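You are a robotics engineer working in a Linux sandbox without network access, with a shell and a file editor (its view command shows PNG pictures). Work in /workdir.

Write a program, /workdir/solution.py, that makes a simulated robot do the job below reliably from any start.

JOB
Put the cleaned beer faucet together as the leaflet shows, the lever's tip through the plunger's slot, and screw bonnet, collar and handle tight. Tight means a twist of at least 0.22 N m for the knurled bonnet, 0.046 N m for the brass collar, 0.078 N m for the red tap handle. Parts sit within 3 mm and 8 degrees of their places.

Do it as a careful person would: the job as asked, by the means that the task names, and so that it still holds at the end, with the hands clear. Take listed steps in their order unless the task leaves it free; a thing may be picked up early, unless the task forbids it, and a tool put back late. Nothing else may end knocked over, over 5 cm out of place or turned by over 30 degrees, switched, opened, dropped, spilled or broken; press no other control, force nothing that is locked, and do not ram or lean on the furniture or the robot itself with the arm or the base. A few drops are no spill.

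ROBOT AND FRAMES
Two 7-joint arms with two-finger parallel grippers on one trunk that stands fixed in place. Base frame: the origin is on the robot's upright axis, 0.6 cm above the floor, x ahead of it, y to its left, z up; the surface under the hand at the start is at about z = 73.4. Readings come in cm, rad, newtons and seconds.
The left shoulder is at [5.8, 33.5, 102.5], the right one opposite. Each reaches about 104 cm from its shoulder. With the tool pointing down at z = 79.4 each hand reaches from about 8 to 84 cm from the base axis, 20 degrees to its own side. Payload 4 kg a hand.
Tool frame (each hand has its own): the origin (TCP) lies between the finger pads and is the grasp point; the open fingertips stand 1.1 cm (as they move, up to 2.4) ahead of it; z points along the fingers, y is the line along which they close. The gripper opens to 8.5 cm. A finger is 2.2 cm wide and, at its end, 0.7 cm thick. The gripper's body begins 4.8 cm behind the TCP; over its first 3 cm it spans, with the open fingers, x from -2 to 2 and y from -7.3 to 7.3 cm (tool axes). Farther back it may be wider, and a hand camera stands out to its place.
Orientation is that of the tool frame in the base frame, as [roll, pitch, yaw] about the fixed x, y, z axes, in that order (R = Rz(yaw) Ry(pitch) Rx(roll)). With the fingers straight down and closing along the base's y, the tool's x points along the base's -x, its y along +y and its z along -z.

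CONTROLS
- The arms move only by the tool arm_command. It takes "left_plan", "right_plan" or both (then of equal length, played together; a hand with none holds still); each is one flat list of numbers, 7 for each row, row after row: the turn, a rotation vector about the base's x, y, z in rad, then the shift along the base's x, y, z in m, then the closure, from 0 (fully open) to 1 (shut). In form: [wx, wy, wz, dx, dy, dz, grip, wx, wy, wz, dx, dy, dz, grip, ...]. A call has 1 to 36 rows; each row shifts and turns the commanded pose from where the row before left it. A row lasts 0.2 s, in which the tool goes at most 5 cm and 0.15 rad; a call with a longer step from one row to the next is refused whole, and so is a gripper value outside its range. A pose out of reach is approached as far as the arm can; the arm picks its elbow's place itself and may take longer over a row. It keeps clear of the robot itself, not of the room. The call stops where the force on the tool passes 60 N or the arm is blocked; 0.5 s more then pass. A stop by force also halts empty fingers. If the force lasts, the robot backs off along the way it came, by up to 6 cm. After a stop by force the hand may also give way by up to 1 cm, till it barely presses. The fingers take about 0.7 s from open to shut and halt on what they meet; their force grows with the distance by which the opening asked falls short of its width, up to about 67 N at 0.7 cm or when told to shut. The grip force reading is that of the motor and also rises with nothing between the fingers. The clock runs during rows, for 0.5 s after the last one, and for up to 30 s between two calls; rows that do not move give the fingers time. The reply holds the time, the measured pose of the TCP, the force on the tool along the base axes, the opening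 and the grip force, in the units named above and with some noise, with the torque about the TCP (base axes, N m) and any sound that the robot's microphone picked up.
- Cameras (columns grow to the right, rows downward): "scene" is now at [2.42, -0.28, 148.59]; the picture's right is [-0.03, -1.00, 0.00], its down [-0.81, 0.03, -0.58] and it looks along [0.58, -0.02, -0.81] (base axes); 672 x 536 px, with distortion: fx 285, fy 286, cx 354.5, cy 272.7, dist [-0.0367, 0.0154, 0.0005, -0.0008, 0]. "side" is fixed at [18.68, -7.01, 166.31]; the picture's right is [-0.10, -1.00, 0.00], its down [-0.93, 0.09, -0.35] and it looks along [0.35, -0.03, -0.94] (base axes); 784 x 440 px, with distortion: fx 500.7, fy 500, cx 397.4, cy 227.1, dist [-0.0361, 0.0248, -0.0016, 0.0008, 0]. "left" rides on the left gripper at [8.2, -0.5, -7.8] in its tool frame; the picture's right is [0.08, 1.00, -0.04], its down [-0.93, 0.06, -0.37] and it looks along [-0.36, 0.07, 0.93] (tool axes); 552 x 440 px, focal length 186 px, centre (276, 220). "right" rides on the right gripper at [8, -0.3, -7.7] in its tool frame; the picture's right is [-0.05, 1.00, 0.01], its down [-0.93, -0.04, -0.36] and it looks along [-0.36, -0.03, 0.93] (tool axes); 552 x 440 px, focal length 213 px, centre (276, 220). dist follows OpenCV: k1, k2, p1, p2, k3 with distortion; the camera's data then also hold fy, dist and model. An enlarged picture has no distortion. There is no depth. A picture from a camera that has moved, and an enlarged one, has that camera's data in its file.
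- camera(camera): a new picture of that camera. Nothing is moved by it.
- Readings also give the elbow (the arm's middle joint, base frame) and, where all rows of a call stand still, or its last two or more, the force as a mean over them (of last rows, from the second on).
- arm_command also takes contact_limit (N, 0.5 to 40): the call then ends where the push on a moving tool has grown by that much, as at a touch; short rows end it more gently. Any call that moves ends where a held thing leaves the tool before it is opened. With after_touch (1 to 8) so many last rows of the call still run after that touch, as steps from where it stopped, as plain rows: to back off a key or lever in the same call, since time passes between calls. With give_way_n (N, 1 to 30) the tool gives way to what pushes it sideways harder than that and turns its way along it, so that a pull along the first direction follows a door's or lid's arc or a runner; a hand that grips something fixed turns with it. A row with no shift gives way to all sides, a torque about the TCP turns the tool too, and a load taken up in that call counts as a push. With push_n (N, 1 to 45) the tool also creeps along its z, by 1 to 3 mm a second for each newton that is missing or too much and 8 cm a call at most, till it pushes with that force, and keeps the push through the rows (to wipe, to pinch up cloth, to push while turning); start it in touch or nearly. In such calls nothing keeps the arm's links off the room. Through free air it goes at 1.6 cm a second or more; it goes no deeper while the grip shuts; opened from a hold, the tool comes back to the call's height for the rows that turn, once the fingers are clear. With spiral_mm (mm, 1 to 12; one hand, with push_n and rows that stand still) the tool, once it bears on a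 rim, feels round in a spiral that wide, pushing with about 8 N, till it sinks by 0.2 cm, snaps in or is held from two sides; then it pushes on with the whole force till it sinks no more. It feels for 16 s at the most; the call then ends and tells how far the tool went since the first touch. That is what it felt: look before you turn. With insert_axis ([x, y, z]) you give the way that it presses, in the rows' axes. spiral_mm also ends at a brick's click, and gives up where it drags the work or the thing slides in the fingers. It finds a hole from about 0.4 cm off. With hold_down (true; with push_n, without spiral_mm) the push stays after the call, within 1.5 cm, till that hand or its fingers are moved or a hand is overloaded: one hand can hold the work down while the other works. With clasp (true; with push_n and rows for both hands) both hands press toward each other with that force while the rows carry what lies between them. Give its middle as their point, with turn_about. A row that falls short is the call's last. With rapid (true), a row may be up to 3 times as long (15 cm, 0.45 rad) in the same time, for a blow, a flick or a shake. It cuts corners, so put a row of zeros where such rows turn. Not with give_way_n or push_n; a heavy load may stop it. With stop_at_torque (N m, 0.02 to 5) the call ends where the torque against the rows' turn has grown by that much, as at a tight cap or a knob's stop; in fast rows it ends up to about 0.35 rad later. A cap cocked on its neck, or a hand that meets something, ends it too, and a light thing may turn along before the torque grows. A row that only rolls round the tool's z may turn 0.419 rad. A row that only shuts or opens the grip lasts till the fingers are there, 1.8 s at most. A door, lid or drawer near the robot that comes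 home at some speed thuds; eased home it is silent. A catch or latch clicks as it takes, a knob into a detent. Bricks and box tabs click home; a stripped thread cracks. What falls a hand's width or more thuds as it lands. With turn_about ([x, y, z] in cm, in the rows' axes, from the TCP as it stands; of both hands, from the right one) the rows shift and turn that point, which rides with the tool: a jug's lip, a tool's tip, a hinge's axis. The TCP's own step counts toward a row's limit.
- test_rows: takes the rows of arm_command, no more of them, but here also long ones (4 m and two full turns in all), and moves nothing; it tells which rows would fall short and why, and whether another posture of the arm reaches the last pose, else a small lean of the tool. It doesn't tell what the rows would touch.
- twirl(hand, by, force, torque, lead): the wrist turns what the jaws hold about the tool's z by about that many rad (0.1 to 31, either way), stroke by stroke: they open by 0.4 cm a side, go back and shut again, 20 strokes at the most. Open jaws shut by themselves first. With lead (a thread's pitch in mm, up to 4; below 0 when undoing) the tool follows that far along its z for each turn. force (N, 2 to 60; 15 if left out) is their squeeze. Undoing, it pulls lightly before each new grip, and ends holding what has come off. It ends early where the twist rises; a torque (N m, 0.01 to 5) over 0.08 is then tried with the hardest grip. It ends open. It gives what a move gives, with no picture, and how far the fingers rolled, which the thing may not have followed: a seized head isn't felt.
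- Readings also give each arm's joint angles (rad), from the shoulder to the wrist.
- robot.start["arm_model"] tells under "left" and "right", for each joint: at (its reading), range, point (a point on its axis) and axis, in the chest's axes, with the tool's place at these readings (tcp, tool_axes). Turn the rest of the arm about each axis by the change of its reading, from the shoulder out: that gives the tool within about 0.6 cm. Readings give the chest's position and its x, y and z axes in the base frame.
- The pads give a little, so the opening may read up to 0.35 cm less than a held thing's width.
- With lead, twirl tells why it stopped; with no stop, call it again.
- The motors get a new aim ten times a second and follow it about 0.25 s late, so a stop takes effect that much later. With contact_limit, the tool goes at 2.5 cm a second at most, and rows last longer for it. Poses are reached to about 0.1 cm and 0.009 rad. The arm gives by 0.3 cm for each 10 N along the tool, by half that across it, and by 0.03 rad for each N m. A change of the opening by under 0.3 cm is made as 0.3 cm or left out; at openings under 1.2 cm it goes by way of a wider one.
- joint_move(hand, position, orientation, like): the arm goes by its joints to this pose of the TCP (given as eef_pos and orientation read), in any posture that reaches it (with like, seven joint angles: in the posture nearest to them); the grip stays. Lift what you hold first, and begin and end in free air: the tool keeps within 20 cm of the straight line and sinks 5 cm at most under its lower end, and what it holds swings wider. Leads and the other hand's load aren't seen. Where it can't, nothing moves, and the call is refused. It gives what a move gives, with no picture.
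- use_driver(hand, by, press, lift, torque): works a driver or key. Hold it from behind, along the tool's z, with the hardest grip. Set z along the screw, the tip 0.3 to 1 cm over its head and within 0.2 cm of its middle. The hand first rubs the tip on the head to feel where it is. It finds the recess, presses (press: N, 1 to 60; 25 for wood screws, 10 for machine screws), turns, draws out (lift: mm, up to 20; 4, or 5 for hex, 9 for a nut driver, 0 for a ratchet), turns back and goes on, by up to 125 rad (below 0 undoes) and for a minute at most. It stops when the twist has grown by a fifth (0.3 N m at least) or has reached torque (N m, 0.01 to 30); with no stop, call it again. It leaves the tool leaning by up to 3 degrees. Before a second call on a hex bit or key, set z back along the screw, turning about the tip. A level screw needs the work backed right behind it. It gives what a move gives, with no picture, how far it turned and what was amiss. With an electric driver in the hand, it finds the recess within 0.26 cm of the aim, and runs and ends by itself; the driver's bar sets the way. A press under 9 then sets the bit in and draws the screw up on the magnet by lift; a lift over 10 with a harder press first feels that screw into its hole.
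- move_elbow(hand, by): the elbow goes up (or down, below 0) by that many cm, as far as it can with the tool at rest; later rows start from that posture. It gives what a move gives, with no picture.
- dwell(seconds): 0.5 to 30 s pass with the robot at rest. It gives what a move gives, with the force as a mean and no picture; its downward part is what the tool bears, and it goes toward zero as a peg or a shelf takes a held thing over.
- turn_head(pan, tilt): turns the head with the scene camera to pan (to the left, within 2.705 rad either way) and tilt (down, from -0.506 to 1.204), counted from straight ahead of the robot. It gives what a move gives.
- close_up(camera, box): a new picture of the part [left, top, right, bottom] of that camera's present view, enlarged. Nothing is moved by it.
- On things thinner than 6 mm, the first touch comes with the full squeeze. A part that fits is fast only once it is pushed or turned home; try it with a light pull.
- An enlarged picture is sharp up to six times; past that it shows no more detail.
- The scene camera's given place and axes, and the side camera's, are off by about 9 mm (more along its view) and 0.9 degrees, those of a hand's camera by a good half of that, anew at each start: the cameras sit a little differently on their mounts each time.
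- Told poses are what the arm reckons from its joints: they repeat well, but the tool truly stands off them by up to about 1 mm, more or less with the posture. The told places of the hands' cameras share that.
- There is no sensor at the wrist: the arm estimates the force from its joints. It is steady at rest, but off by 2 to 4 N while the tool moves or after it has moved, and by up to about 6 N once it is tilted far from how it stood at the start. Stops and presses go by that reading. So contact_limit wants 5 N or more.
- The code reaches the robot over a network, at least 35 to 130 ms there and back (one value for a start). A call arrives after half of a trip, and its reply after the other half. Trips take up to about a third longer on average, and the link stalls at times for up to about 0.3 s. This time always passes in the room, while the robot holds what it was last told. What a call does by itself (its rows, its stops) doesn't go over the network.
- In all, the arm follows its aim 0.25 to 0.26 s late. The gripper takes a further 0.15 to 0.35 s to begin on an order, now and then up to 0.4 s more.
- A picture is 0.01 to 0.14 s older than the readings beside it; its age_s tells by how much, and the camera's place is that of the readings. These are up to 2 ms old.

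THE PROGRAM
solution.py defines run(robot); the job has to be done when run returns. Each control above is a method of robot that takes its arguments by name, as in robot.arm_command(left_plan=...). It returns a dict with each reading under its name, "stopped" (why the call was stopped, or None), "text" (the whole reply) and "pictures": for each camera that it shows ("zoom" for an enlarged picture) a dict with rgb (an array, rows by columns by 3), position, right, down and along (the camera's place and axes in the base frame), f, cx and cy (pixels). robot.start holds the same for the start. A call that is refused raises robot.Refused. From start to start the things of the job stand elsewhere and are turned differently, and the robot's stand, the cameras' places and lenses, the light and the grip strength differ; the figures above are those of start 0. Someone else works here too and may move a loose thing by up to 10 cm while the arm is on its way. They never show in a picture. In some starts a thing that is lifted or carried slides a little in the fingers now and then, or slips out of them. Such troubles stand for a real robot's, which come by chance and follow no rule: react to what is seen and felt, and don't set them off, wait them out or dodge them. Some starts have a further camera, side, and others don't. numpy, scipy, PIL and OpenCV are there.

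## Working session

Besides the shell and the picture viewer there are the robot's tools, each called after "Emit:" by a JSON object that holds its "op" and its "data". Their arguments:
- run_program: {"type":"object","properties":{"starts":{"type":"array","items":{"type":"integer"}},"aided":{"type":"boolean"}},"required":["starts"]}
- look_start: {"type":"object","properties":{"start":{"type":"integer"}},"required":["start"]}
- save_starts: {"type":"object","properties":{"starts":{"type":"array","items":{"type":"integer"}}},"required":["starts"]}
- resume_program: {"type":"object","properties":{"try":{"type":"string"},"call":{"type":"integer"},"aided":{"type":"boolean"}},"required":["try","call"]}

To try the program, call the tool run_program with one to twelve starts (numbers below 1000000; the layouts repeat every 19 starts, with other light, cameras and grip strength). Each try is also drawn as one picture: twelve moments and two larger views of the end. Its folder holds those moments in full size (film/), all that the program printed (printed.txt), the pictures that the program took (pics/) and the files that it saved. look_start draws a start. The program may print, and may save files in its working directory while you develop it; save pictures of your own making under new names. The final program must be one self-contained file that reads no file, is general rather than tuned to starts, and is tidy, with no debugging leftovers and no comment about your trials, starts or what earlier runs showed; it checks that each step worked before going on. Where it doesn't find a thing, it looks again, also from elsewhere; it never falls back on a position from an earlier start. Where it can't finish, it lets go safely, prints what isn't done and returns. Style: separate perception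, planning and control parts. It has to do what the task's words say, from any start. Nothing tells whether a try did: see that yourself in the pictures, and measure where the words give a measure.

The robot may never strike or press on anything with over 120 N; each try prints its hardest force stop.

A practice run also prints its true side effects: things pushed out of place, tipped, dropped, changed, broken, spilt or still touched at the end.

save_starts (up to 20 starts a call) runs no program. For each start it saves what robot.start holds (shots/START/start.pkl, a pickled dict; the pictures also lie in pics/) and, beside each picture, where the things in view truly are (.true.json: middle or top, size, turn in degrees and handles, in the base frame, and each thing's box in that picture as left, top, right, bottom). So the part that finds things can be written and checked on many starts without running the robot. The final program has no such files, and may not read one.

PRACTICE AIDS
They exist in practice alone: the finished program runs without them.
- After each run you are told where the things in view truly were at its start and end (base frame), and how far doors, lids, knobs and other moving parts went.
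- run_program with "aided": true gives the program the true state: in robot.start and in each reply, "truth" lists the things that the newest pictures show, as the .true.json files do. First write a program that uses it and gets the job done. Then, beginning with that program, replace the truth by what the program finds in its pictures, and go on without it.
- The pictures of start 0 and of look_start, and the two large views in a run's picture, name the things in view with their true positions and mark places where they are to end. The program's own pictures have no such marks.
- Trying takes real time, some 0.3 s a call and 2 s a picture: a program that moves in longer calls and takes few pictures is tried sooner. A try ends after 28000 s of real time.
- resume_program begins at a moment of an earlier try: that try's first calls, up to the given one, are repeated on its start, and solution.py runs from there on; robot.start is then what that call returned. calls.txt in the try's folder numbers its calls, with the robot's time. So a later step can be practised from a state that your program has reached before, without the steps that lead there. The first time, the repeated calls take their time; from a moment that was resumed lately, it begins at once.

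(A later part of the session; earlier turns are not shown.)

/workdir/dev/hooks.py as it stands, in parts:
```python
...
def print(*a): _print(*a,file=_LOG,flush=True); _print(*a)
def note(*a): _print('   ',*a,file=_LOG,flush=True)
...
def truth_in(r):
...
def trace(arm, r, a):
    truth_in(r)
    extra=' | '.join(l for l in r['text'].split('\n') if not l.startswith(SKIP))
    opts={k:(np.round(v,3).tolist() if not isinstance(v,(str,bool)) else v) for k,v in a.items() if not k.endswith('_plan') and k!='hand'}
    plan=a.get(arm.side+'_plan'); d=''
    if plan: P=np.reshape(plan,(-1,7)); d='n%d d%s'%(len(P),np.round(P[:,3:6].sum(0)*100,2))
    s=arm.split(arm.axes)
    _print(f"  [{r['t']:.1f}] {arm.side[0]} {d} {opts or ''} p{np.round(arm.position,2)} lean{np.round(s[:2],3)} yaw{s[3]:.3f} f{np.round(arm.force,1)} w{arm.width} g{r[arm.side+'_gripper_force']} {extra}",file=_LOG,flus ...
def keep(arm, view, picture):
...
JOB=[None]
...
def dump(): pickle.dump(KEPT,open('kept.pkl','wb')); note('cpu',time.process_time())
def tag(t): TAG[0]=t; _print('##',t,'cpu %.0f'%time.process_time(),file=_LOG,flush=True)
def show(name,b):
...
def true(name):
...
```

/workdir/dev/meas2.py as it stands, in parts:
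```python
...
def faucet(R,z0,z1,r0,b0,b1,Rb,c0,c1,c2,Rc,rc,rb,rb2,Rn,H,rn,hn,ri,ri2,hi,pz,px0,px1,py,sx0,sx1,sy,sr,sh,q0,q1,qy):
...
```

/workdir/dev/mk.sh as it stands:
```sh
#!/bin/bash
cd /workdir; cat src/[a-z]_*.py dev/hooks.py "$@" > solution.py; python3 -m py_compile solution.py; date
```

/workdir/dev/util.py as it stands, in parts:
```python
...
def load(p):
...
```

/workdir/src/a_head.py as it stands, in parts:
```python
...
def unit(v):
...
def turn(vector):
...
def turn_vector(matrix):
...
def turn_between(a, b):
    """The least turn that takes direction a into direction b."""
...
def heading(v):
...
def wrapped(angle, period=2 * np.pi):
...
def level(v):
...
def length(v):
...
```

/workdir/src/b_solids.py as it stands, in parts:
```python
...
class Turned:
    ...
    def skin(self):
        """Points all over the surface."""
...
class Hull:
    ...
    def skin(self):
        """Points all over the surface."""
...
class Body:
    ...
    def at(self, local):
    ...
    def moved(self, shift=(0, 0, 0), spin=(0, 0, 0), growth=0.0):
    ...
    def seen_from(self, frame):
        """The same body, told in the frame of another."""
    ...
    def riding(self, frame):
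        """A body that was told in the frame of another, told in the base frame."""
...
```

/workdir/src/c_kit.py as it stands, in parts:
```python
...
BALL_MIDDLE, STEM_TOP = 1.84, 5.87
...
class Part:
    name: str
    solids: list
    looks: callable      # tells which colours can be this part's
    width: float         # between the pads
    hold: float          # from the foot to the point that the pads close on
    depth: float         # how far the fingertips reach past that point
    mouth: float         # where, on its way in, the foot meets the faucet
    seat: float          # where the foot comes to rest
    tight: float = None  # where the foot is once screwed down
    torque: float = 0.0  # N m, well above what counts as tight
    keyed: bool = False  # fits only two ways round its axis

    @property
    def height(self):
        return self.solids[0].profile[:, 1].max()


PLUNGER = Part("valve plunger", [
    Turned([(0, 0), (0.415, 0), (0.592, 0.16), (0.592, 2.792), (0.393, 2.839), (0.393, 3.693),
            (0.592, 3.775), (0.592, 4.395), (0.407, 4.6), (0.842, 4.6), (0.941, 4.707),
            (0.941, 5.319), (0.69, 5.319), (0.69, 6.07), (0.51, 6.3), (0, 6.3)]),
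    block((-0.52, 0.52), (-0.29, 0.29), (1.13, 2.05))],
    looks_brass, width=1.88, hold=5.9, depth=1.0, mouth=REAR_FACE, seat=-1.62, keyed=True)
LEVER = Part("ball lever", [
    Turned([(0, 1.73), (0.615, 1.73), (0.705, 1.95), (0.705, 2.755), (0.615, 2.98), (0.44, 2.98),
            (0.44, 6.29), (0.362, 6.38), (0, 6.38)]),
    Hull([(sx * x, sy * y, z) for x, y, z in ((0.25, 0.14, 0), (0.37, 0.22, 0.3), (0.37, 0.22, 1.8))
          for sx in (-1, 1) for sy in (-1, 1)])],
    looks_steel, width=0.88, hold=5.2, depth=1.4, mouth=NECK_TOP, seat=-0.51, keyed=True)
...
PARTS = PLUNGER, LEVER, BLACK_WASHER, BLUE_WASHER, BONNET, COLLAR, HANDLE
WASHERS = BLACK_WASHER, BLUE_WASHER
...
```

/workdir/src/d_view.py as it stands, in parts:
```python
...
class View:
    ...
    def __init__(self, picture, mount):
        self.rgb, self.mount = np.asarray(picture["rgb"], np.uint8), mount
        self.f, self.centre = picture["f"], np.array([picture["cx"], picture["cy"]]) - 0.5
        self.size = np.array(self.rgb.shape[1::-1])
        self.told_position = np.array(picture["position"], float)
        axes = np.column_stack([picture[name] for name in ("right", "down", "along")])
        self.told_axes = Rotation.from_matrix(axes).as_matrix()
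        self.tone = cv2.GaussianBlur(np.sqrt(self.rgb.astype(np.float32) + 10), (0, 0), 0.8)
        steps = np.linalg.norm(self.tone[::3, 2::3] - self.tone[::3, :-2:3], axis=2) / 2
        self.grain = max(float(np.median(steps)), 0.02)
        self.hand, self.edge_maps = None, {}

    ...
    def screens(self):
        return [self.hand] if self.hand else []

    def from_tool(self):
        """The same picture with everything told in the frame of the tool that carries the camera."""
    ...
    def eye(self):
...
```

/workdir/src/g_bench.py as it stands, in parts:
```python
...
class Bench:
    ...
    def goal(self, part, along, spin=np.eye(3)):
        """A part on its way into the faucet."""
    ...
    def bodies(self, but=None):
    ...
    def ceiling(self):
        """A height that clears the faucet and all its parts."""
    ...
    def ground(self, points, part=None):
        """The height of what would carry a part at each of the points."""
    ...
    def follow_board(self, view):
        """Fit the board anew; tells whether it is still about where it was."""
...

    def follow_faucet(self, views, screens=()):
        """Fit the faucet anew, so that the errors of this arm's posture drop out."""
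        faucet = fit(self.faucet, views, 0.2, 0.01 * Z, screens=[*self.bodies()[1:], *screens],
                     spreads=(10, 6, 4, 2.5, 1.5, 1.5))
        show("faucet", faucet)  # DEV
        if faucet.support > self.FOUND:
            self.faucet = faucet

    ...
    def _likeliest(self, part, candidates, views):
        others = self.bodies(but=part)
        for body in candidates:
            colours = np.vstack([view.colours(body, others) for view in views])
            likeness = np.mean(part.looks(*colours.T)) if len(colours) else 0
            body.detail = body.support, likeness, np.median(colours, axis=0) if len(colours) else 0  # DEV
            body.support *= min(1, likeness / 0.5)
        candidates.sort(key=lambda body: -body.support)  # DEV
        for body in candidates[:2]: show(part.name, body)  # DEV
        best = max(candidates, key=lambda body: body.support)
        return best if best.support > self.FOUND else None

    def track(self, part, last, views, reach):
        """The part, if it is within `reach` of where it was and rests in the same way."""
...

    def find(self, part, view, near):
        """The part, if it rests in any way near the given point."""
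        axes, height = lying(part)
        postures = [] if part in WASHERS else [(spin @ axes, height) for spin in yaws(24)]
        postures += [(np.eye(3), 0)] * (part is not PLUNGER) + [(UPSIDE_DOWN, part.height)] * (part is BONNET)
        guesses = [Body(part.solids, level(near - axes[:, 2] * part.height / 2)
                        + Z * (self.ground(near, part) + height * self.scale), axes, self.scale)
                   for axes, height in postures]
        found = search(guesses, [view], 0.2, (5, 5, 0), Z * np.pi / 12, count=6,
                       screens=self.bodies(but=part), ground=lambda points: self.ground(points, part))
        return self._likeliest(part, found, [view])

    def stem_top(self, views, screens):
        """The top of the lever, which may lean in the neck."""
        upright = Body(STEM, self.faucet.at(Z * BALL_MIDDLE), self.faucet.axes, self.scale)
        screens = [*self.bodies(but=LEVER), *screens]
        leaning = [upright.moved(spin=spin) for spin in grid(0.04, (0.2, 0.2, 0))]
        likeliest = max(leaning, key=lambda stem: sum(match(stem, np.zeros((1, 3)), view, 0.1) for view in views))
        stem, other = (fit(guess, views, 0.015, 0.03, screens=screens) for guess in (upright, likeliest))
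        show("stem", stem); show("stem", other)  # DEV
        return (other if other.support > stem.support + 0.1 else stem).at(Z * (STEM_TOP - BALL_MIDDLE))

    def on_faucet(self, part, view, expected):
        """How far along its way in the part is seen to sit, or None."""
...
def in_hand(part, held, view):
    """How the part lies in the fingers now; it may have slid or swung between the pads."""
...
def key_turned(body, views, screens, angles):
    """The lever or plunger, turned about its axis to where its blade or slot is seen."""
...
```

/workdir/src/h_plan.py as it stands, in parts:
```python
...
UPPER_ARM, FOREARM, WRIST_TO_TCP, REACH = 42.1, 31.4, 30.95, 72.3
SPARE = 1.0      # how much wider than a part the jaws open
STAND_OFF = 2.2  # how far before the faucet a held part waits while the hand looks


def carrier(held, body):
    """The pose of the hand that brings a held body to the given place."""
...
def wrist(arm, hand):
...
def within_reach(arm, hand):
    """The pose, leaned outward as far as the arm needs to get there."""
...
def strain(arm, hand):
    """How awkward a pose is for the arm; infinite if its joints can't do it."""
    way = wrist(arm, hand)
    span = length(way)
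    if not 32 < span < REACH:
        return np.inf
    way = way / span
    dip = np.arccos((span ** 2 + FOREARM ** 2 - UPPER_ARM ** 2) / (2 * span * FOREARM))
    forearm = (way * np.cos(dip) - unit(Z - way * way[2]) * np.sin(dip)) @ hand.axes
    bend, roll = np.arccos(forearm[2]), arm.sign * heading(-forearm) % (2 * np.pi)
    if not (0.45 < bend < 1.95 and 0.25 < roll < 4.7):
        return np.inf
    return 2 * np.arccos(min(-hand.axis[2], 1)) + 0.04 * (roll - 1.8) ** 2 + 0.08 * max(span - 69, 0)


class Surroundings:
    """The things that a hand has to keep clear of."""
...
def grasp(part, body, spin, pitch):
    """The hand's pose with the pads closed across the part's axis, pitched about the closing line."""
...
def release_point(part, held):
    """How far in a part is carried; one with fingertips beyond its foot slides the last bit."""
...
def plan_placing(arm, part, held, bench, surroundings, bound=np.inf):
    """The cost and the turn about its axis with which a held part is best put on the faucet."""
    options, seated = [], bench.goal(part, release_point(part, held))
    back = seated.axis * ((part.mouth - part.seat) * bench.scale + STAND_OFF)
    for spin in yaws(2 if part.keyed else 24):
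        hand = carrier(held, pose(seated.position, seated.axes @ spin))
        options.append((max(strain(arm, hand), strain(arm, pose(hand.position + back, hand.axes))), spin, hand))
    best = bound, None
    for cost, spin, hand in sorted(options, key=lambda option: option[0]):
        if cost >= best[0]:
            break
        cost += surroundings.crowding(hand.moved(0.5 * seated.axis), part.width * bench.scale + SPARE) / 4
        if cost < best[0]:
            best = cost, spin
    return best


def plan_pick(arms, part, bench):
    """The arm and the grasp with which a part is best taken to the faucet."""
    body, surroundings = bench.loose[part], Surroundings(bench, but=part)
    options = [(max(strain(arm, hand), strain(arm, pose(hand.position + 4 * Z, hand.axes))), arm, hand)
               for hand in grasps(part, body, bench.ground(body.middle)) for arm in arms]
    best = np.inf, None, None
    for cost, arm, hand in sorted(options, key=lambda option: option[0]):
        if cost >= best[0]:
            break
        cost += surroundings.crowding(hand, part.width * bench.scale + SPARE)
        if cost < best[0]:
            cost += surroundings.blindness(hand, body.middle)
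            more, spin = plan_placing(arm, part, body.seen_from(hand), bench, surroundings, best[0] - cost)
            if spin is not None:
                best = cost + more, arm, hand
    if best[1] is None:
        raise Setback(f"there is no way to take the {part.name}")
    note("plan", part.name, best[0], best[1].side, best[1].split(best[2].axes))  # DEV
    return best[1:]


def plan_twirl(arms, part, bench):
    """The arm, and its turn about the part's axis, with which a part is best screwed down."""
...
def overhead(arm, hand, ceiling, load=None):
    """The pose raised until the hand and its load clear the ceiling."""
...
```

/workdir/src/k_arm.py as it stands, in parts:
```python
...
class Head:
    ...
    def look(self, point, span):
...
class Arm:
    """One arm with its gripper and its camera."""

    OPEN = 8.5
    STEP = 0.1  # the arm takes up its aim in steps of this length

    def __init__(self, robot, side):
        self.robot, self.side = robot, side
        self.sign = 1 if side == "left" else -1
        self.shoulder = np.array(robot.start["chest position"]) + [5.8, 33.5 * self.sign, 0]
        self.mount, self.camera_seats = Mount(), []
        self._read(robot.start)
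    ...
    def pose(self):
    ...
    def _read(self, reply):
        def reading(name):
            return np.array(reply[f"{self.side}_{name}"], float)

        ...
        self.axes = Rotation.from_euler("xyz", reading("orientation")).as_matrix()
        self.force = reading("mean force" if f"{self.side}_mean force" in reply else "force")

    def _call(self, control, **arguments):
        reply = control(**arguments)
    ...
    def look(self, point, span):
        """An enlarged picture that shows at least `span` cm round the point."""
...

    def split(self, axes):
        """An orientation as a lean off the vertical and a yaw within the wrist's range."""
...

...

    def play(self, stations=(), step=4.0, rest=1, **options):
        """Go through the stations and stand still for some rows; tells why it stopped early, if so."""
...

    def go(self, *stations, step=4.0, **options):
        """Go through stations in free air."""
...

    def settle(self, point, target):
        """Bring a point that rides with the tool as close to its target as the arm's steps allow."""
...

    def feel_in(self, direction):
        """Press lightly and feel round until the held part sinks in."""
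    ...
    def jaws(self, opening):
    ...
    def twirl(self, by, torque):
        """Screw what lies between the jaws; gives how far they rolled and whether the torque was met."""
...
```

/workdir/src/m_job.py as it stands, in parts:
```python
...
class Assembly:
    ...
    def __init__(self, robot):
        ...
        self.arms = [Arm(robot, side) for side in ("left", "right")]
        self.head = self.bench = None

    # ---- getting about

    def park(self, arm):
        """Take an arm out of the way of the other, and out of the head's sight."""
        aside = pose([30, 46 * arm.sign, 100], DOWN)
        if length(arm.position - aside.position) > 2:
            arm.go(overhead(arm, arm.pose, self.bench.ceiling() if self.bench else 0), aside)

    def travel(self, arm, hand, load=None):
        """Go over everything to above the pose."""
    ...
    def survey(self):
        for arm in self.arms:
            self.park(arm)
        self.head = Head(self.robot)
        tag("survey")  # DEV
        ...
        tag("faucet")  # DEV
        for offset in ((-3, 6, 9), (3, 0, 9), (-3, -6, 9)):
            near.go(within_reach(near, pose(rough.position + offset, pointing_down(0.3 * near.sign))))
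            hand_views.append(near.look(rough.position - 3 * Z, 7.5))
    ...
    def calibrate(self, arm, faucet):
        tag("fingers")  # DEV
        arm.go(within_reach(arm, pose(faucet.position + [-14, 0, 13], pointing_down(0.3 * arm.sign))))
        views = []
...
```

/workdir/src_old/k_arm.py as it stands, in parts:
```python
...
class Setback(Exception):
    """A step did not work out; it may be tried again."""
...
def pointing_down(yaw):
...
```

```bash
cd /workdir; cut -c1-330 runs/018_start8/log.txt; cut -c1-230 runs/018_start11/log.txt | grep -v "view "
```

```text
    view 0 left
    view 1 right
  [2.2] l n8 d[-19.46  -1.86  -7.69]  p[30.04 46.   99.99] lean[-0.    -0.002] yaw0.001 f[0.8 0.1 0.1] w8.51 g0.0 
  [6.4] r n14 d[ -7.47 -42.73  -8.17]  p[ 30.05 -46.03  99.97] lean[ 0.002 -0.   ] yaw-0.000 f[ 0.  -0.6  0.9] w8.51 g0.1 
## survey cpu 0
    view 2 head
    view 3 head
    view 4 head
    view 5 head
    FIT rough [66.366 12.747 81.19 ] x [ 0.11 -0.99  0.  ] z [0. 0. 1.] s1.059 sup0.71 
## fingers cpu 9
  [20.7] r n17 d[22.37 58.75 -5.81]  p[46.25 -3.51 95.82] lean[0.002 0.002] yaw-0.212 f[ 0.5 -3.  -0.9] w8.51 g0.1 right hand out of reach, approached as far as the arm can: row 12 (row 12: joint 1 at its end (1 is at the shoulder); short by 1.7 cm and 0.0 rad)
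  [21.5] r n6 d[ 6.12 16.26 -1.63]  p[46.46 -3.47 95.89] lean[0.002 0.002] yaw-0.220 f[-0.8 -2.9 -1.6] w8.51 g0.2 right hand out of reach, approached as far as the arm can: row 1 (row 1: joint 1 at its end (1 is at the shoulder); short by 3.4 cm and 0.017 rad)
    cpu 9.499988624
  [5.0] l n11 d[-12.39  28.09 -12.73]  p[ 29.89  45.94 100.03] lean[-0.002 -0.005] yaw0.000 f[ 0.3 -1.3 -1.8] w8.51 g0.2 
  [8.4] r n11 d[-21.42 -28.42  -3.8 ]  p[ 29.99 -46.02  99.99] lean[ 0.004 -0.002] yaw-0.000 f[-0.3  1.1  0.1] w8.51 g0.0 
## survey cpu 0
    FIT rough [ 66.744 -13.271  81.19 ] x [-0.26 -0.97  0.  ] z [0. 0. 1.] s1.086 sup0.71 
## fingers cpu 9
  [23.2] l n17 d[ 22.74 -59.27  -5.81]  p[ 52.68 -13.26  94.3 ] lean[-0.002  0.001] yaw0.297 f[ 0.7 -0.6 -2. ] w8.51 g0.1 
  [24.4] l n3 d[0. 0. 0.]  p[ 52.71 -13.21  94.34] lean[-0.004  0.001] yaw0.297 f[ 0.3 -0.7 -1.9] w8.51 g0.0 
  [26.6] l n3 d[0. 0. 0.]  p[ 52.71 -13.21  94.33] lean[-0.004  0.001] yaw0.297 f[ 0.3 -0.7 -1.9] w1.96 g0.0 
    mount left [ 0.394 -0.033 -0.337 -0.007  0.006  0.005] 0.8170611580600077
  [32.6] l n18 d[-22.74  59.27   5.81]  p[ 29.9   46.07 100.04] lean[-0.001 -0.002] yaw0.006 f[-0.6 -0.8 -0.8] w8.51 g0.0 
## fingers cpu 11
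  [35.6] r n12 d[22.74 32.73 -5.81]  p[ 52.79 -13.14  94.15] lean[-0.001  0.003] yaw-0.302 f[-0.8  0.2  0.5] w8.51 g0.0 
  [36.8] r n3 d[0. 0. 0.]  p[ 52.78 -13.19  94.17] lean[0.001 0.002] yaw-0.302 f[-0.9  0.   0.5] w8.51 g0.0 
  [39.0] r n3 d[0. 0. 0.]  p[ 52.78 -13.19  94.17] lean[0.001 0.002] yaw-0.302 f[-0.9  0.   0.5] w2.0 g0.0 
    mount right [ 0.063  0.973  1.07  -0.005  0.003  0.001] 0.8101813721068407
## faucet cpu 12
  [42.0] r n5 d[11.  6. -4.]  p[63.76 -7.22 90.12] lean[0.002 0.001] yaw-0.304 f[-0.3  0.6  0. ] w8.47 g0.0 
  [43.5] r n4 d[ 6. -6.  0.]  p[ 69.78 -13.25  90.18] lean[0.004 0.001] yaw-0.304 f[-0.2  1.4 -0.3] w8.47 g0.0 
  [45.2] r n4 d[-6. -6.  0.]  p[ 63.75 -19.19  90.21] lean[ 0.003 -0.001] yaw-0.304 f[-0.1  0.4 -0.3] w8.47 g0.1 
    FIT faucet [ 64.923 -12.58   82.76 ] x [-0.25 -0.97  0.  ] z [0. 0. 1.] s1.074 sup0.59 
  [51.3] r n14 d[-33.74 -26.73   9.81]  p[ 30.01 -45.86 100.08] lean[-0. -0.] yaw0.001 f[-1.   1.8 -0.7] w8.47 g0.0 
## stock cpu 15
    FIT board [70.043 11.048 74.394] x [ 0.29 -0.96  0.  ] z [0. 0. 1.] s1.074 sup0.67 
    FIT rest [ 56.262 -29.246  74.394] x [-0.33 -0.94  0.  ] z [0. 0. 1.] s1.074 sup0.70 
    FIT leaflet [ 82.122 -17.068  74.394] x [-0.35 -0.94  0.  ] z [0. 0. 1.] s0.962 sup0.82 
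    FIT board [70.263 10.995 74.394] x [ 0.28 -0.96  0.  ] z [0. 0. 1.] s1.074 sup0.45 
    FIT red tap handle [70.85  19.284 75.254] x [ 0.28 -0.96  0.  ] z [0. 0. 1.] s1.074 sup0.76 0.76 0.73 [0.99 0.48 0.39]  ERR[-0.05 -0.02  0.08]
    FIT red tap handle [68.91  18.969 75.254] x [ 0.28 -0.96  0.  ] z [0. 0. 1.] s1.074 sup0.27 0.27 0.52 [1.06 0.58 0.52]  ERR[-1.99 -0.33  0.08]
    FIT knurled bonnet [66.053 14.356 75.254] x [ 0.28 -0.96  0.  ] z [0. 0. 1.] s1.074 sup0.82 0.82 1.0 [0.67 0.67 0.65]  ERR[0.05 0.06 0.06]
    FIT knurled bonnet [78.063 21.102 74.394] x [ 0.28 -0.96  0.  ] z [0. 0. 1.] s1.074 sup0.39 0.42 0.47 [1.34 0.95 0.74]  ERR[12.06  6.8  -0.8 ]
    FIT ball lever [74.794  6.26  75.468] x [ 0.28 -0.96  0.  ] z [0. 0. 1.] s1.074 sup0.69 0.69 0.98 [0.64 0.6  0.57]  ERR[0.09 0.06 0.09]
    FIT ball lever [65.612 10.    75.254] x [ 0.28 -0.96  0.  ] z [0. 0. 1.] s1.074 sup0.32 0.32 0.71 [0.55 0.63 0.92]  ERR[-9.09  3.8  -0.12]
    FIT blue friction washer [68.275 10.362 75.254] x [ 0.28 -0.96  0.  ] z [0. 0. 1.] s1.074 sup0.94 0.94 0.95 [0.4  0.62 0.91]  ERR[ 1.07  0.16 -0.99]
    FIT blue friction washer [67.298 10.211 76.327] x [ 0.28 -0.96  0.  ] z [0. 0. 1.] s1.074 sup0.92 0.92 0.92 [0.4  0.6  0.81]  ERR[0.1  0.01 0.09]
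    FIT black ball washer [69.849  4.548 75.254] x [ 0.28 -0.96  0.  ] z [0. 0. 1.] s1.074 sup0.92 0.92 1.0 [0.35 0.33 0.33]  ERR[ 1.05  0.15 -0.98]
    FIT black ball washer [68.846  4.483 76.327] x [ 0.28 -0.96  0.  ] z [0. 0. 1.] s1.074 sup0.90 0.9 1.0 [0.35 0.33 0.33]  ERR[0.05 0.08 0.1 ]
    FIT brass collar [71.804 12.502 75.254] x [ 0.28 -0.96  0.  ] z [0. 0. 1.] s1.074 sup0.89 0.89 1.0 [0.72 0.57 0.29]  ERR[0.1  0.   0.09]
    FIT brass collar [71.447 12.449 75.254] x [ 0.28 -0.96  0.  ] z [0. 0. 1.] s1.074 sup0.43 0.43 0.84 [0.7  0.56 0.29]  ERR[-0.25 -0.05  0.09]
    TRUE drying board ([70.1, 11.0, 75.8], -73.0, 0, [74.3, 77.2])
    TRUE plunger rest ([56.2, -29.3, 75.5], -109.0, 0, [74.3, 76.8])
    TRUE faucet leaflet ([89.7, -20.0, 87.1], -110.0, 0, [74.3, 100.0])
## valve plunger cpu 31
    plan valve plunger 0.1708223068124701 right [ 0.    0.    0.   -1.91]
  [71.2] r n16 d[ 24.93  13.   -11.04]  p[ 55.01 -32.84  89.04] lean[-0.001 -0.003] yaw-1.913 f[0.1 0.9 1.3] w3.03 g0.0 
  [72.2] r n1 d[0. 0. 0.]  p[ 55.   -32.88  89.03] lean[-0.001 -0.003] yaw-1.913 f[0.2 0.8 1. ] w3.03 g0.1 
    FIT valve plunger [ 57.008 -26.982  77.036] x [-0. -0. -1.] z [-0.328 -0.945  0.   ] s1.074 sup0.59 0.59 0.69 [0.75 0.6  0.36]  ERR[-0.    0.12  0.14]
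    FIT valve plunger [ 56.425 -28.646  77.036] x [-0. -0. -1.] z [-0.35  -0.937  0.   ] s1.074 sup0.22 0.22 0.69 [0.95 0.85 0.61]  ERR[-0.66 -1.52  0.14]
## ball lever cpu 31
    plan ball lever 1.1829144557509992 left [-0.1   -0.184  0.     2.645]
  [76.5] r n16 d[-24.93 -13.    11.04]  p[ 29.96 -45.97 100.05] lean[-0.002 -0.002] yaw0.007 f[-1.   0.7  0.5] w3.03 g0.1 
  [81.7] l n23 d[ 44.63 -39.65 -10.8 ]  p[74.52  6.42 89.09] lean[-0.101 -0.183] yaw2.645 f[-1.8  1.  -1.1] w1.96 g0.0 
  [82.6] l n1 d[0. 0. 0.]  p[74.52  6.45 89.2 ] lean[-0.102 -0.185] yaw2.645 f[-1.6  0.9 -1.4] w1.96 g0.0 
    FIT board [70.287 10.898 74.394] x [ 0.28 -0.96  0.  ] z [0. 0. 1.] s1.074 sup0.75 
    FIT ball lever [74.716  6.068 75.468] x [ 0.28 -0.96  0.  ] z [0. 0. 1.] s1.074 sup0.71 0.71 1.0 [0.62 0.61 0.58]  ERR[ 0.02 -0.13  0.09]
    FIT ball lever [75.686  5.626 75.254] x [ 0.28 -0.96  0.  ] z [0. 0. 1.] s1.074 sup0.32 0.32 1.0 [0.83 0.81 0.76]  ERR[ 0.99 -0.57 -0.12]
## black ball washer cpu 32
    plan black ball washer 1.5614334524318982 right [ 0.04  -0.134  0.    -2.853]
  [88.8] l n23 d[-44.63  39.65  10.8 ]  p[29.88 46.05 99.85] lean[-0.001 -0.006] yaw-0.002 f[ 0.3 -0.6 -0.4] w1.96 g0.0 
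  [94.4] r n24 d[ 39.63  50.48 -10.91]  p[69.56  4.53 89.04] lean[ 0.04  -0.132] yaw-2.855 f[0.3 0.2 1.3] w3.03 g0.0 
  [95.3] r n1 d[0. 0. 0.]  p[69.56  4.51 89.07] lean[ 0.04  -0.132] yaw-2.855 f[0.3 0.1 1.2] w3.03 g0.0 
    FIT board [70.154 10.986 74.394] x [ 0.29 -0.96  0.  ] z [0. 0. 1.] s1.074 sup0.68 
    FIT black ball washer [68.784  4.48  76.327] x [ 0.28 -0.96  0.  ] z [0. 0. 1.] s1.074 sup0.69 0.69 1.0 [0.24 0.25 0.26]  ERR[-0.02  0.08  0.1 ]
    FIT black ball washer [68.408  4.377 75.254] x [ 0.28 -0.96  0.  ] z [0. 0. 1.] s1.074 sup0.68 0.68 1.0 [0.23 0.24 0.25]  ERR[-0.39 -0.02 -0.98]
## blue friction washer cpu 33
    plan blue friction washer 2.90864985672367 right [ 0.11  -0.178  0.    -2.591]
## knurled bonnet cpu 34
    plan knurled bonnet 1.667097301473005 right [ 0.06  -0.201  0.     0.289]
## brass collar cpu 35
    plan brass collar 2.6337014067186537 left [-0.201 -0.06   0.     1.86 ]
  [103.5] r n24 d[-39.63 -50.48  10.91]  p[ 29.85 -46.08 100.15] lean[-0.002 -0.005] yaw-0.000 f[-0.2  1.1  1.5] w3.03 g0.2 
  [107.7] l n17 d[ 41.69 -33.11 -10.86]  p[71.6  12.89 89.04] lean[-0.199 -0.061] yaw1.863 f[-3.   0.1 -1.5] w3.03 g0.1 
  [108.6] l n1 d[0. 0. 0.]  p[71.6  12.92 89.06] lean[-0.199 -0.061] yaw1.863 f[-3.1  0.1 -1.4] w3.03 g0.0 
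    FIT board [70.171 10.911 74.394] x [ 0.27 -0.96  0.  ] z [0. 0. 1.] s1.074 sup0.57 
    FIT brass collar [71.732 12.326 75.254] x [ 0.28 -0.96  0.  ] z [0. 0. 1.] s1.074 sup0.82 0.82 0.92 [0.55 0.45 0.3 ]  ERR[ 0.03 -0.17  0.09]
    FIT brass collar [71.637 12.745 75.254] x [ 0.28 -0.96  0.  ] z [0. 0. 1.] s1.074 sup0.32 0.32 0.75 [0.53 0.42 0.19]  ERR[-0.06  0.25  0.09]
## red tap handle cpu 36
    plan red tap handle 1.3684121996790328 left [-0.268 -0.08   0.     1.86 ]
    cpu 36.30716319
```

```bash
cd /workdir; python3 - <<'E'
import pickle
for s in range(20):
    d=pickle.load(open(f'shots/{s}/start.pkl','rb'))
    if s==0: print(d['arm_model']['right'])
    print(s,d['left_joint angles'],d['right_joint angles'],d['right_eef_pos'],d['right_elbow'],d['chest position'])
E
```

```text
{'at': [-0.24958, 0.52342, -0.87738, 1.39365, 0.39689, 1.40813, 2.51135], 'range': [[-3.05433, 3.05433], [-2.19911, 2.19911], [-3.05433, 3.05433], [0.03491, 2.53073], [-3.05433, 3.05433], [-2.04204, 2.04204], [-3.05433, 3.05433]], 'point': [[6.0, -33.0, -12.84], [5.87, -33.52, 0.0], [15.9, -36.74, 18.22], [25.78, -38.83, 36.69], [42.15, -26.3, 33.56], [50.62, -20.17, 31.84], [50.58, -20.12, 15.1]], 'axis': [[0.0, 0.0, 1.0], [0.247, 0.969, 0.0], [-0.4844, 0.1235, -0.8661], [-0.4876, 0.7839, 0.3844], [-0.8004, -0.5772, 0.1619], [-0.5845, 0.8114, 0.0032], [0.0019, -0.0026, 1.0]], 'slides': [False, False, False, False, False, False, False], 'tcp': [50.55, -20.08, 0.89], 'tool_axes': [[-1.0, 0.0061, 0.0019], [0.0061, 1.0, 0.0026], [-0.0019, 0.0026, -1.0]]}
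0 [-0.351, 0.365, -1.065, 1.499, 0.319, 1.463, 2.421] [-0.25, 0.524, -0.878, 1.395, 0.396, 1.408, 2.512] [50.55, -20.07, 103.36] [25.8, -38.81, 139.19] [0.0, -0.0, 102.49]
1 [-0.62, 0.688, -1.398, 1.573, 0.681, 1.459, 2.325] [-0.068, 0.332, -0.749, 1.377, 0.223, 1.52, 2.477] [43.53, -14.76, 110.0] [19.21, -34.6, 142.4] [0.0, 0.0, 102.46]
2 [-0.525, 0.457, -1.059, 1.48, 0.4, 1.435, 2.599] [0.222, 0.302, -0.37, 1.307, 0.108, 1.55, 2.562] [44.07, -13.06, 111.21] [18.09, -30.91, 142.69] [0.0, 0.0, 102.48]
3 [0.862, 0.302, 0.136, 1.293, -0.04, 1.548, 2.41] [0.197, 0.422, 0.867, 1.41, -0.319, 1.452, -2.477] [48.5, -49.07, 105.9] [23.47, -30.31, 140.69] [-0.0, -0.01, 102.48]
4 [-0.703, 0.611, -1.384, 1.58, 0.602, 1.457, 2.426] [-0.4, 0.396, -1.187, 1.429, 0.367, 1.559, 2.379] [42.4, -17.8, 110.38] [20.1, -40.0, 141.51] [-0.0, 0.01, 102.48]
5 [0.251, 0.38, -0.424, 1.377, 0.155, 1.419, 2.47] [-0.307, 0.304, -0.953, 1.436, 0.246, 1.527, 2.506] [42.23, -18.19, 110.62] [17.31, -37.41, 142.8] [-0.01, 0.0, 102.49]
6 [-0.309, 0.553, -0.993, 1.398, 0.461, 1.435, 2.466] [-0.059, 0.328, -0.738, 1.351, 0.218, 1.546, 2.485] [43.55, -14.77, 110.88] [19.1, -34.49, 142.48] [0.01, -0.02, 102.48]
7 [-0.679, 0.555, -1.396, 1.403, 0.546, 1.623, 2.485] [-0.351, 0.56, -1.031, 1.428, 0.48, 1.421, 2.457] [50.05, -21.21, 103.05] [26.29, -41.31, 138.4] [-0.02, 0.0, 102.51]
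8 [0.304, 0.478, 1.056, 1.346, -0.412, 1.548, -2.433] [0.723, 0.291, -0.044, 1.396, 0.012, 1.454, 2.377] [37.47, -3.27, 108.17] [15.39, -25.39, 142.79] [0.02, -0.0, 102.48]
9 [-0.731, 0.801, -1.653, 1.595, 0.799, 1.613, 2.229] [0.063, 0.585, -0.644, 1.23, 0.34, 1.433, 2.471] [52.92, -12.38, 102.74] [28.89, -32.2, 137.82] [0.02, -0.01, 102.46]
10 [-0.654, 0.534, -0.967, 1.443, 0.44, 1.391, 2.819] [0.232, 0.356, -0.452, 1.203, 0.154, 1.616, 2.491] [44.71, -10.71, 112.59] [20.1, -30.29, 141.99] [-0.01, -0.01, 102.49]
11 [0.072, 0.216, -0.422, 1.372, 0.094, 1.573, 2.662] [-0.113, 0.52, -0.744, 1.33, 0.346, 1.422, 2.529] [51.42, -17.58, 103.8] [26.3, -35.99, 139.2] [-0.0, 0.01, 102.48]
12 [-0.419, 0.531, -1.059, 1.454, 0.463, 1.422, 2.496] [-0.087, 0.529, -0.73, 1.309, 0.346, 1.431, 2.52] [51.63, -16.84, 103.94] [26.68, -35.49, 139.01] [-0.01, -0.01, 102.49]
13 [2.162, -0.709, 1.365, 1.623, 0.695, 1.663, 2.358] [0.698, 0.227, -0.01, 1.335, 0.002, 1.578, 2.435] [37.08, -6.41, 112.77] [13.62, -27.31, 143.49] [0.01, 0.01, 102.48]
14 [0.143, 0.379, -0.552, 1.398, 0.197, 1.417, 2.447] [-0.707, 0.552, -1.337, 1.539, 0.536, 1.477, 2.494] [46.35, -28.34, 105.05] [21.69, -47.69, 138.61] [0.0, -0.01, 102.48]
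15 [0.103, 0.314, -0.534, 1.312, 0.157, 1.557, 2.524] [-0.658, 0.302, -1.267, 1.543, 0.288, 1.506, 2.527] [40.15, -22.46, 110.08] [14.79, -41.11, 142.82] [-0.02, 0.0, 102.47]
16 [0.298, 0.394, -0.38, 1.388, 0.145, 1.386, 2.463] [-0.864, 0.494, -1.428, 1.506, 0.489, 1.559, 2.592] [44.26, -31.53, 108.82] [17.8, -48.49, 139.78] [-0.0, -0.0, 102.47]
17 [1.031, 0.435, 1.442, 1.634, -0.435, 1.459, -2.693] [-0.01, 0.37, -0.707, 1.466, 0.241, 1.395, 2.438] [43.96, -13.31, 105.53] [20.8, -33.81, 141.9] [0.01, -0.01, 102.48]
18 [0.443, 0.344, 0.897, 1.496, -0.269, 1.433, -2.681] [0.351, 0.372, -0.316, 1.194, 0.113, 1.593, 2.498] [45.1, -8.94, 111.56] [20.39, -28.31, 141.7] [0.01, 0.0, 102.48]
19 [-0.328, 0.454, -0.831, 1.492, 0.339, 1.344, 2.613] [-0.529, 0.524, -1.182, 1.424, 0.483, 1.508, 2.508] [48.27, -25.12, 106.61] [23.32, -44.2, 139.21] [0.02, -0.01, 102.47]
```

```bash
cd /workdir; python3 - <<'E'
s=open('src/k_arm.py').read()
s=s.replace('''        self.force = reading("mean force" if f"{self.side}_mean force" in reply else "force")
''','''        self.force = reading("mean force" if f"{self.side}_mean force" in reply else "force")
        self.joints = reading("joint angles")
''')
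a=s.index('    def split(self'); b=s.index('    def play(self')
s=s[:a]+'''    def _split(self, hand, roll):
        """An orientation as a lean off the vertical and a yaw, with the wrist rolled about so far."""
        lean = turn_between(-Z, hand.axis)
        about = heading(wrist(self, hand)) + self.sign * roll
        return np.r_[turn_vector(lean), about + wrapped(heading(-(lean.T @ hand.axes)[:, 0]) - about)]

    def _rows(self, stations, step):
        """Rows that lead the aim through the stations, never past the wrist's end stop."""
        rows, start = [], self._split(self.aim, np.pi - self.joints[6])
        for before, after in zip([self.aim, *stations], stations):
            end, axes, way = self._split(after, 2.7), before.axes, after.position - before.position
            if abs(wrapped(end[3] - start[3])) < 0.2 and length(level(way)) < 8:
                end[3] = start[3] + wrapped(end[3] - start[3])
            swing = length((end - start)[:3]) + abs(end[3] - start[3])
            count = int(np.ceil(max(length(way) / step, swing / 0.14, 1)))
            for between in np.linspace(start, end, count + 1)[1:]:
                following = turn(between[:3]) @ pointing_down(between[3])
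                rows.append(np.r_[turn_vector(following @ axes.T), way / count / 100])
                axes = following
            start = end
        return rows

'''+s[b:]
s=s.replace('''    def settle(self''','''    def park(self):
        """Go aside, out of the way of the other arm and out of the head's sight, elbow up."""
        aside = pose([40, 58 * self.sign, 100], pointing_down(2.2 * self.sign))
        if abs(self.joints - self.EASY_POSTURE)[[2, 4]].max() < 0.8 and self.joints[1] > 0:
            self.go(aside)
            return
        for station in (None, aside, pose([32, 36 * self.sign, 104], aside.axes)):
            if station:
                self.play([station])
            try:
                self._call(self.robot.joint_move, hand=self.side, position=aside.position.tolist(),
                           orientation=Rotation.from_matrix(aside.axes).as_euler("xyz").tolist(),
                           like=self.EASY_POSTURE)
                return
            except self.robot.Refused as why:
                note("refused", why)  # DEV
            finally:
                self.aim = self.pose
        self.go(aside)

    @property
    def parked(self):
        return self.position[1] * self.sign > 56 and self.position[2] > 98

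    def settle(self''')
s=s.replace('''    STEP = 0.1  #''','''    EASY_POSTURE = [-0.6, 0.35, 0.0, 1.65, 0.0, 1.15, 1.55]
    STEP = 0.1  #''')
open('src/k_arm.py','w').write(s)

s=open('src/h_plan.py').read()
s=s.replace('''    if not (0.45 < bend < 1.95 and 0.25 < roll < 4.7):
        return np.inf
''','''    elbow = span * way - FOREARM * hand.axes @ forearm
    if not (0.45 < bend < 1.95 and 0.4 < roll < 5.2 and elbow @ unit(level(way)) > 4):
        return np.inf
''').replace("best[1].split(best[2].axes)","best[1]._split(best[2], 2.7)").replace("(roll - 1.8) ** 2","(roll - 2) ** 2")
open('src/h_plan.py','w').write(s)

s=open('src/g_bench.py').read()
s=s.replace('''            body.support *= min(1, likeness / 0.5)
''','''            body.support *= min(1, likeness / 0.5)
            if part in WASHERS and part not in self.fitted and body.position[2] > self.ground(body.middle) + 0.5:
                body.support *= 1.25  # on its peg, rather than behind it
''')
open('src/g_bench.py','w').write(s)

s=open('src/m_job.py').read()
a=s.index('    def park('); b=s.index('    def travel(')
s=s[:a]+'''    def park(self, arm):
        if not arm.parked:
            arm.go(overhead(arm, arm.pose, self.bench.ceiling()), rest=0)
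            arm.park()

'''+s[b:]
s=s.replace('''        for arm in self.arms:
            self.park(arm)
        self.head''','''        for arm in self.arms:
            arm.park()
        self.head''')
s=s.replace("pointing_down(0.3 * near.sign)","pointing_down(1.6 * near.sign)").replace("((-3, 6, 9), (3, 0, 9), (-3, -6, 9))","((-7, 0, 10), (0, -6 * near.sign, 10), (3, 3 * near.sign, 10))")
s=s.replace("faucet.position + [-14, 0, 13], pointing_down(0.3 * arm.sign)","faucet.position + [-10, 12 * arm.sign, 13], pointing_down(1.2 * arm.sign)")
s=s.replace("        self.head = self.bench = None\n","        self.head = self.bench = self.held = None\n")
s=s.rstrip()+'''

    # ---- taking a part

    def pick(self, part):
        """Take the part and lift it; gives the arm that holds it."""
        bench = self.bench
        tag("pick " + part.name)  # DEV
        for _ in range(3):
            planned = bench.loose[part]
            arm, hand = plan_pick(self.arms, part, bench)
            arm.opening = part.width * bench.scale + SPARE
            self.travel(arm, hand)
            view = arm.look(planned.middle, 8)
            bench.follow_parts(part, view)
            if length(bench.loose[part].skin[::9] - planned.skin[::9], ) < 0.7 * np.sqrt(len(planned.skin) / 9):
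                break
        else:
            raise Setback(f"the {part.name} doesn't keep still")
        held, body = planned.seen_from(hand), bench.loose[part]
        hand = carrier(held, body)
        arm.go(within_reach(arm, hand.moved(Z * LIFT)))
        close_view = arm.look(body.middle, 1.5 + body.extent)
        body = bench.track(part, body, [close_view], 0.8)
        if not body:
            raise Setback(f"the {part.name} is gone")
        hand = carrier(held, body)
        arm.go(hand.moved(Z * (LIFT - 1)), hand, step=0.5, contact_limit=10)
        arm.settle(np.zeros(3), hand.position)
        self.held = body.seen_from(arm)
        self.held.position[1] -= self.held.at(Z * part.hold)[1]
        arm.jaws(part.width * bench.scale - part.squeeze)
        del bench.loose[part]
        true(part.name)  # DEV
        self.check_grip(arm, part)
        arm.go(hand.moved(Z * LIFT), step=0.5, contact_limit=20)
        return arm

    def check_grip(self, arm, part):
        if not -0.2 < arm.width - part.width * self.bench.scale < 0.25:
            raise Setback(f"the {part.name} isn't between the pads")

    # ---- putting it on

    def line_up(self, arm, part):
        """Bring the held part before its place and look at both; gives its turn and the entry point."""
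        bench = self.bench
        for _ in range(3):
            _, spin = plan_placing(arm, part, self.held, bench, Surroundings(bench, but=part))
            if spin is None:
                raise Setback(f"the {part.name} can't be put on as it is held")
            waiting = bench.goal(part, part.mouth + part.stand_off, spin)
            hand, mouth, views = carrier(self.held, waiting), bench.goal(part, part.mouth).position, []
            aside = min((hand.moved(side * 3.5 * hand.axes[:, 1]) for side in (-1, 1)),
                        key=lambda hand: length(wrist(arm, hand)))
            if length(arm.position - hand.position) > 3:
                self.travel(arm, aside, self.held)
            for station in (aside, hand):
                arm.go(within_reach(arm, station))
                views.append(arm.look((mouth + bench.faucet.position) / 2, 4.2))
            self.check_grip(arm, part)
            view = arm.look(self.held.riding(arm).middle, 0.8 + 0.7 * self.held.extent)
            self.held = in_hand(part, self.held, view)
            true(part.name); show(part.name, self.held.riding(arm))  # DEV
            if part.keyed:
                key_turned(self.held, [view.from_tool()], (), np.radians(np.arange(-30, 31, 3)))
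            for view in views:
                view.load = self.held.riding(view.hand)
            bench.follow_faucet(views)
            if length(turn_vector(self.held.riding(arm).axes @ waiting.axes.T)) < 0.1:
                return spin, bench.stem_top(views) if part.mouth == STEM_TOP else bench.goal(part, part.mouth).position
        raise Setback(f"the {part.name} keeps sliding in the fingers")

    def insert(self, arm, part):
        """Slide the held part home and let go of it."""
        bench = self.bench
        tag("insert " + part.name)  # DEV
        for _ in range(3):
            spin, mouth = self.line_up(arm, part)
            end = release_point(part, self.held)
            entry = bench.goal(part, part.mouth, spin)
            way, offset = entry.axis, mouth - entry.position
            before, inside = (carrier(self.held, entry.moved(offset + way * gap)) for gap in (0.4, -0.4))
            home = carrier(self.held, bench.goal(part, end - 0.2 * (end == part.seat), spin))
            arm.go(before)
            arm.settle(self.held.position, before.at(self.held.position))
            trim = arm.aim.position - before.position
            arm.play([inside.moved(trim), home.moved(trim)], step=0.3, rest=2, contact_limit=8)
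            note("at", self.held.riding(arm).seen_from(bench.goal(part, end)).position)  # DEV
            if bench.along(part, self.held.riding(arm)) > end + 0.22:
                arm.feel_in(-way)
                note("at", self.held.riding(arm).seen_from(bench.goal(part, end)).position)  # DEV
            if bench.along(part, self.held.riding(arm)) < end + 0.22:
                break
            arm.go(before.moved(way), step=0.5, contact_limit=20)
        else:
            raise Setback(f"the {part.name} doesn't go home")
        self.let_go(arm, part)
        bench.fitted[part] = part.seat
        self.inspect(arm, part)

    def let_go(self, arm, part):
        arm.jaws(part.width * self.bench.scale + SPARE)
        self.held = None
        arm.go(within_reach(arm, arm.pose.moved(Z * LIFT)), step=1.5)

    def inspect(self, arm, part):
        """Look how far in a part sits."""
        bench = self.bench
        view = arm.look(bench.goal(part, 2.5 if part is PLUNGER else 3).position, 4.2)
        bench.follow_faucet([view])
        along = bench.on_faucet(part, view, bench.fitted[part])
        note("along", part.name, along); true(part.name)  # DEV
        return along

    # ---- screwing it down

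    def tighten(self, part):
        bench = self.bench
        tag("tighten " + part.name)  # DEV
        arm, spin = plan_twirl(self.arms, part, bench)
        arm.opening = part.width * bench.scale + SPARE
        self.travel(arm, grasp(part, bench.goal(part, part.seat), spin, np.eye(3)))
        self.inspect(arm, part)
        for _ in range(6):
            hand = grasp(part, bench.goal(part, bench.fitted[part]), spin, np.eye(3))
            arm.go(hand, step=0.5, contact_limit=10)
            arm.settle(np.zeros(3), hand.position)
            rolled, met = arm.twirl(31, part.torque)
            bench.fitted[part] = max(bench.fitted[part] - 0.025 * rolled, part.tight)
            self.inspect(arm, part)
            if met and rolled < 0.3:
                break
        arm.go(within_reach(arm, arm.pose.moved(Z * LIFT)), step=1.5)


'''
s=s.replace('''            if length(bench.loose[part].skin[::9] - planned.skin[::9], ) < 0.7 * np.sqrt(len(planned.skin) / 9):
''','''            if abs(bench.loose[part].skin - planned.skin).max() < 0.7:
''')
open('src/m_job.py','w').write(s)

s=open('src/g_bench.py').read()
s=s.replace('''    def find(self, part, view, near):''','''    def follow_parts(self, wanted, view):
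        """Check on a part and its neighbours, any of which may have been moved."""
        near = self.loose[wanted].middle
        if length(self.stands["board"].position - near) < 12:
            self.follow_board(view)
        for part, last in self.loose.items():
            if length(level(last.middle - near)) < 7:
                found = self.track(part, last, [view], 1.2) or self.track(part, last, [view], 11)
                if not found and part is wanted:
                    raise Setback(f"the {part.name} isn't where it was")
                self.loose[part] = found or last

    def find(self, part, view, near):''')
s=s.replace("def stem_top(self, views, screens):","def stem_top(self, views):").replace("screens = [*self.bodies(but=LEVER), *screens]","screens = self.bodies(but=LEVER)")
s=s.replace("def follow_faucet(self, views, screens=()):","def follow_faucet(self, views):").replace("screens=[*self.bodies()[1:], *screens],\n                     spreads","screens=self.bodies()[1:], spreads")
open('src/g_bench.py','w').write(s)

s=open('src/d_view.py').read()
s=s.replace("self.hand, self.edge_maps = None, {}","self.hand, self.load, self.edge_maps = None, None, {}").replace("return [self.hand] if self.hand else []","return [body for body in (self.hand, self.load) if body]")
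open('src/d_view.py','w').write(s)

s=open('src/c_kit.py').read()
s=s.replace('''    keyed: bool = False  # fits only two ways round its axis
''','''    keyed: bool = False  # fits only two ways round its axis
    squeeze: float = 0.5    # how far the jaws are told to close past its width
    stand_off: float = 2.2  # how far before the faucet it waits while the hand looks
''').replace("seat=-1.62, keyed=True)","seat=-1.62, keyed=True,\n    squeeze=0.8, stand_off=1.0)")
open('src/c_kit.py','w').write(s)
s=open('src/h_plan.py').read()
s=s.replace('''SPARE = 1.0      # how much wider than a part the jaws open
STAND_OFF = 2.2  # how far before the faucet a held part waits while the hand looks
''','''SPARE = 1.0  # how much wider than a part the jaws open
LIFT = 4.2   # how far the hand rises to be clear of a part, or of its holder
''').replace("((part.mouth - part.seat) * bench.scale + STAND_OFF)","(part.mouth + part.stand_off - part.seat) * bench.scale").replace("hand.position + 4 * Z","hand.position + LIFT * Z")
open('src/h_plan.py','w').write(s)
s=open('dev/hooks.py').read()
s=s.replace("s=arm.split(arm.axes)","s=arm._split(arm.pose,np.pi-arm.joints[6])").replace(" {extra}\""," {'J'+str(np.round(arm.joints,1)) if not plan or len(P)>9 else ''} {extra}\"")
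open('dev/hooks.py','w').write(s)
E
cat > dev/e13.py <<'E'
def run(robot):
  try:
    truth_in(robot.start); job=JOB[0]=Assembly(robot); job.survey(); b=job.bench
    for n in ('drying board','plunger rest','faucet leaflet'): true(n)
    for part in PARTS:
        job.insert(job.pick(part),part)
        if part.torque: job.tighten(part)
    for a in job.arms: job.park(a)
    print('done')
  except Exception: print(traceback.format_exc()[-400:])
  finally: dump()
E
dev/mk.sh dev/e13.py
```

```text
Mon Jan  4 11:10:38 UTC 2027
```

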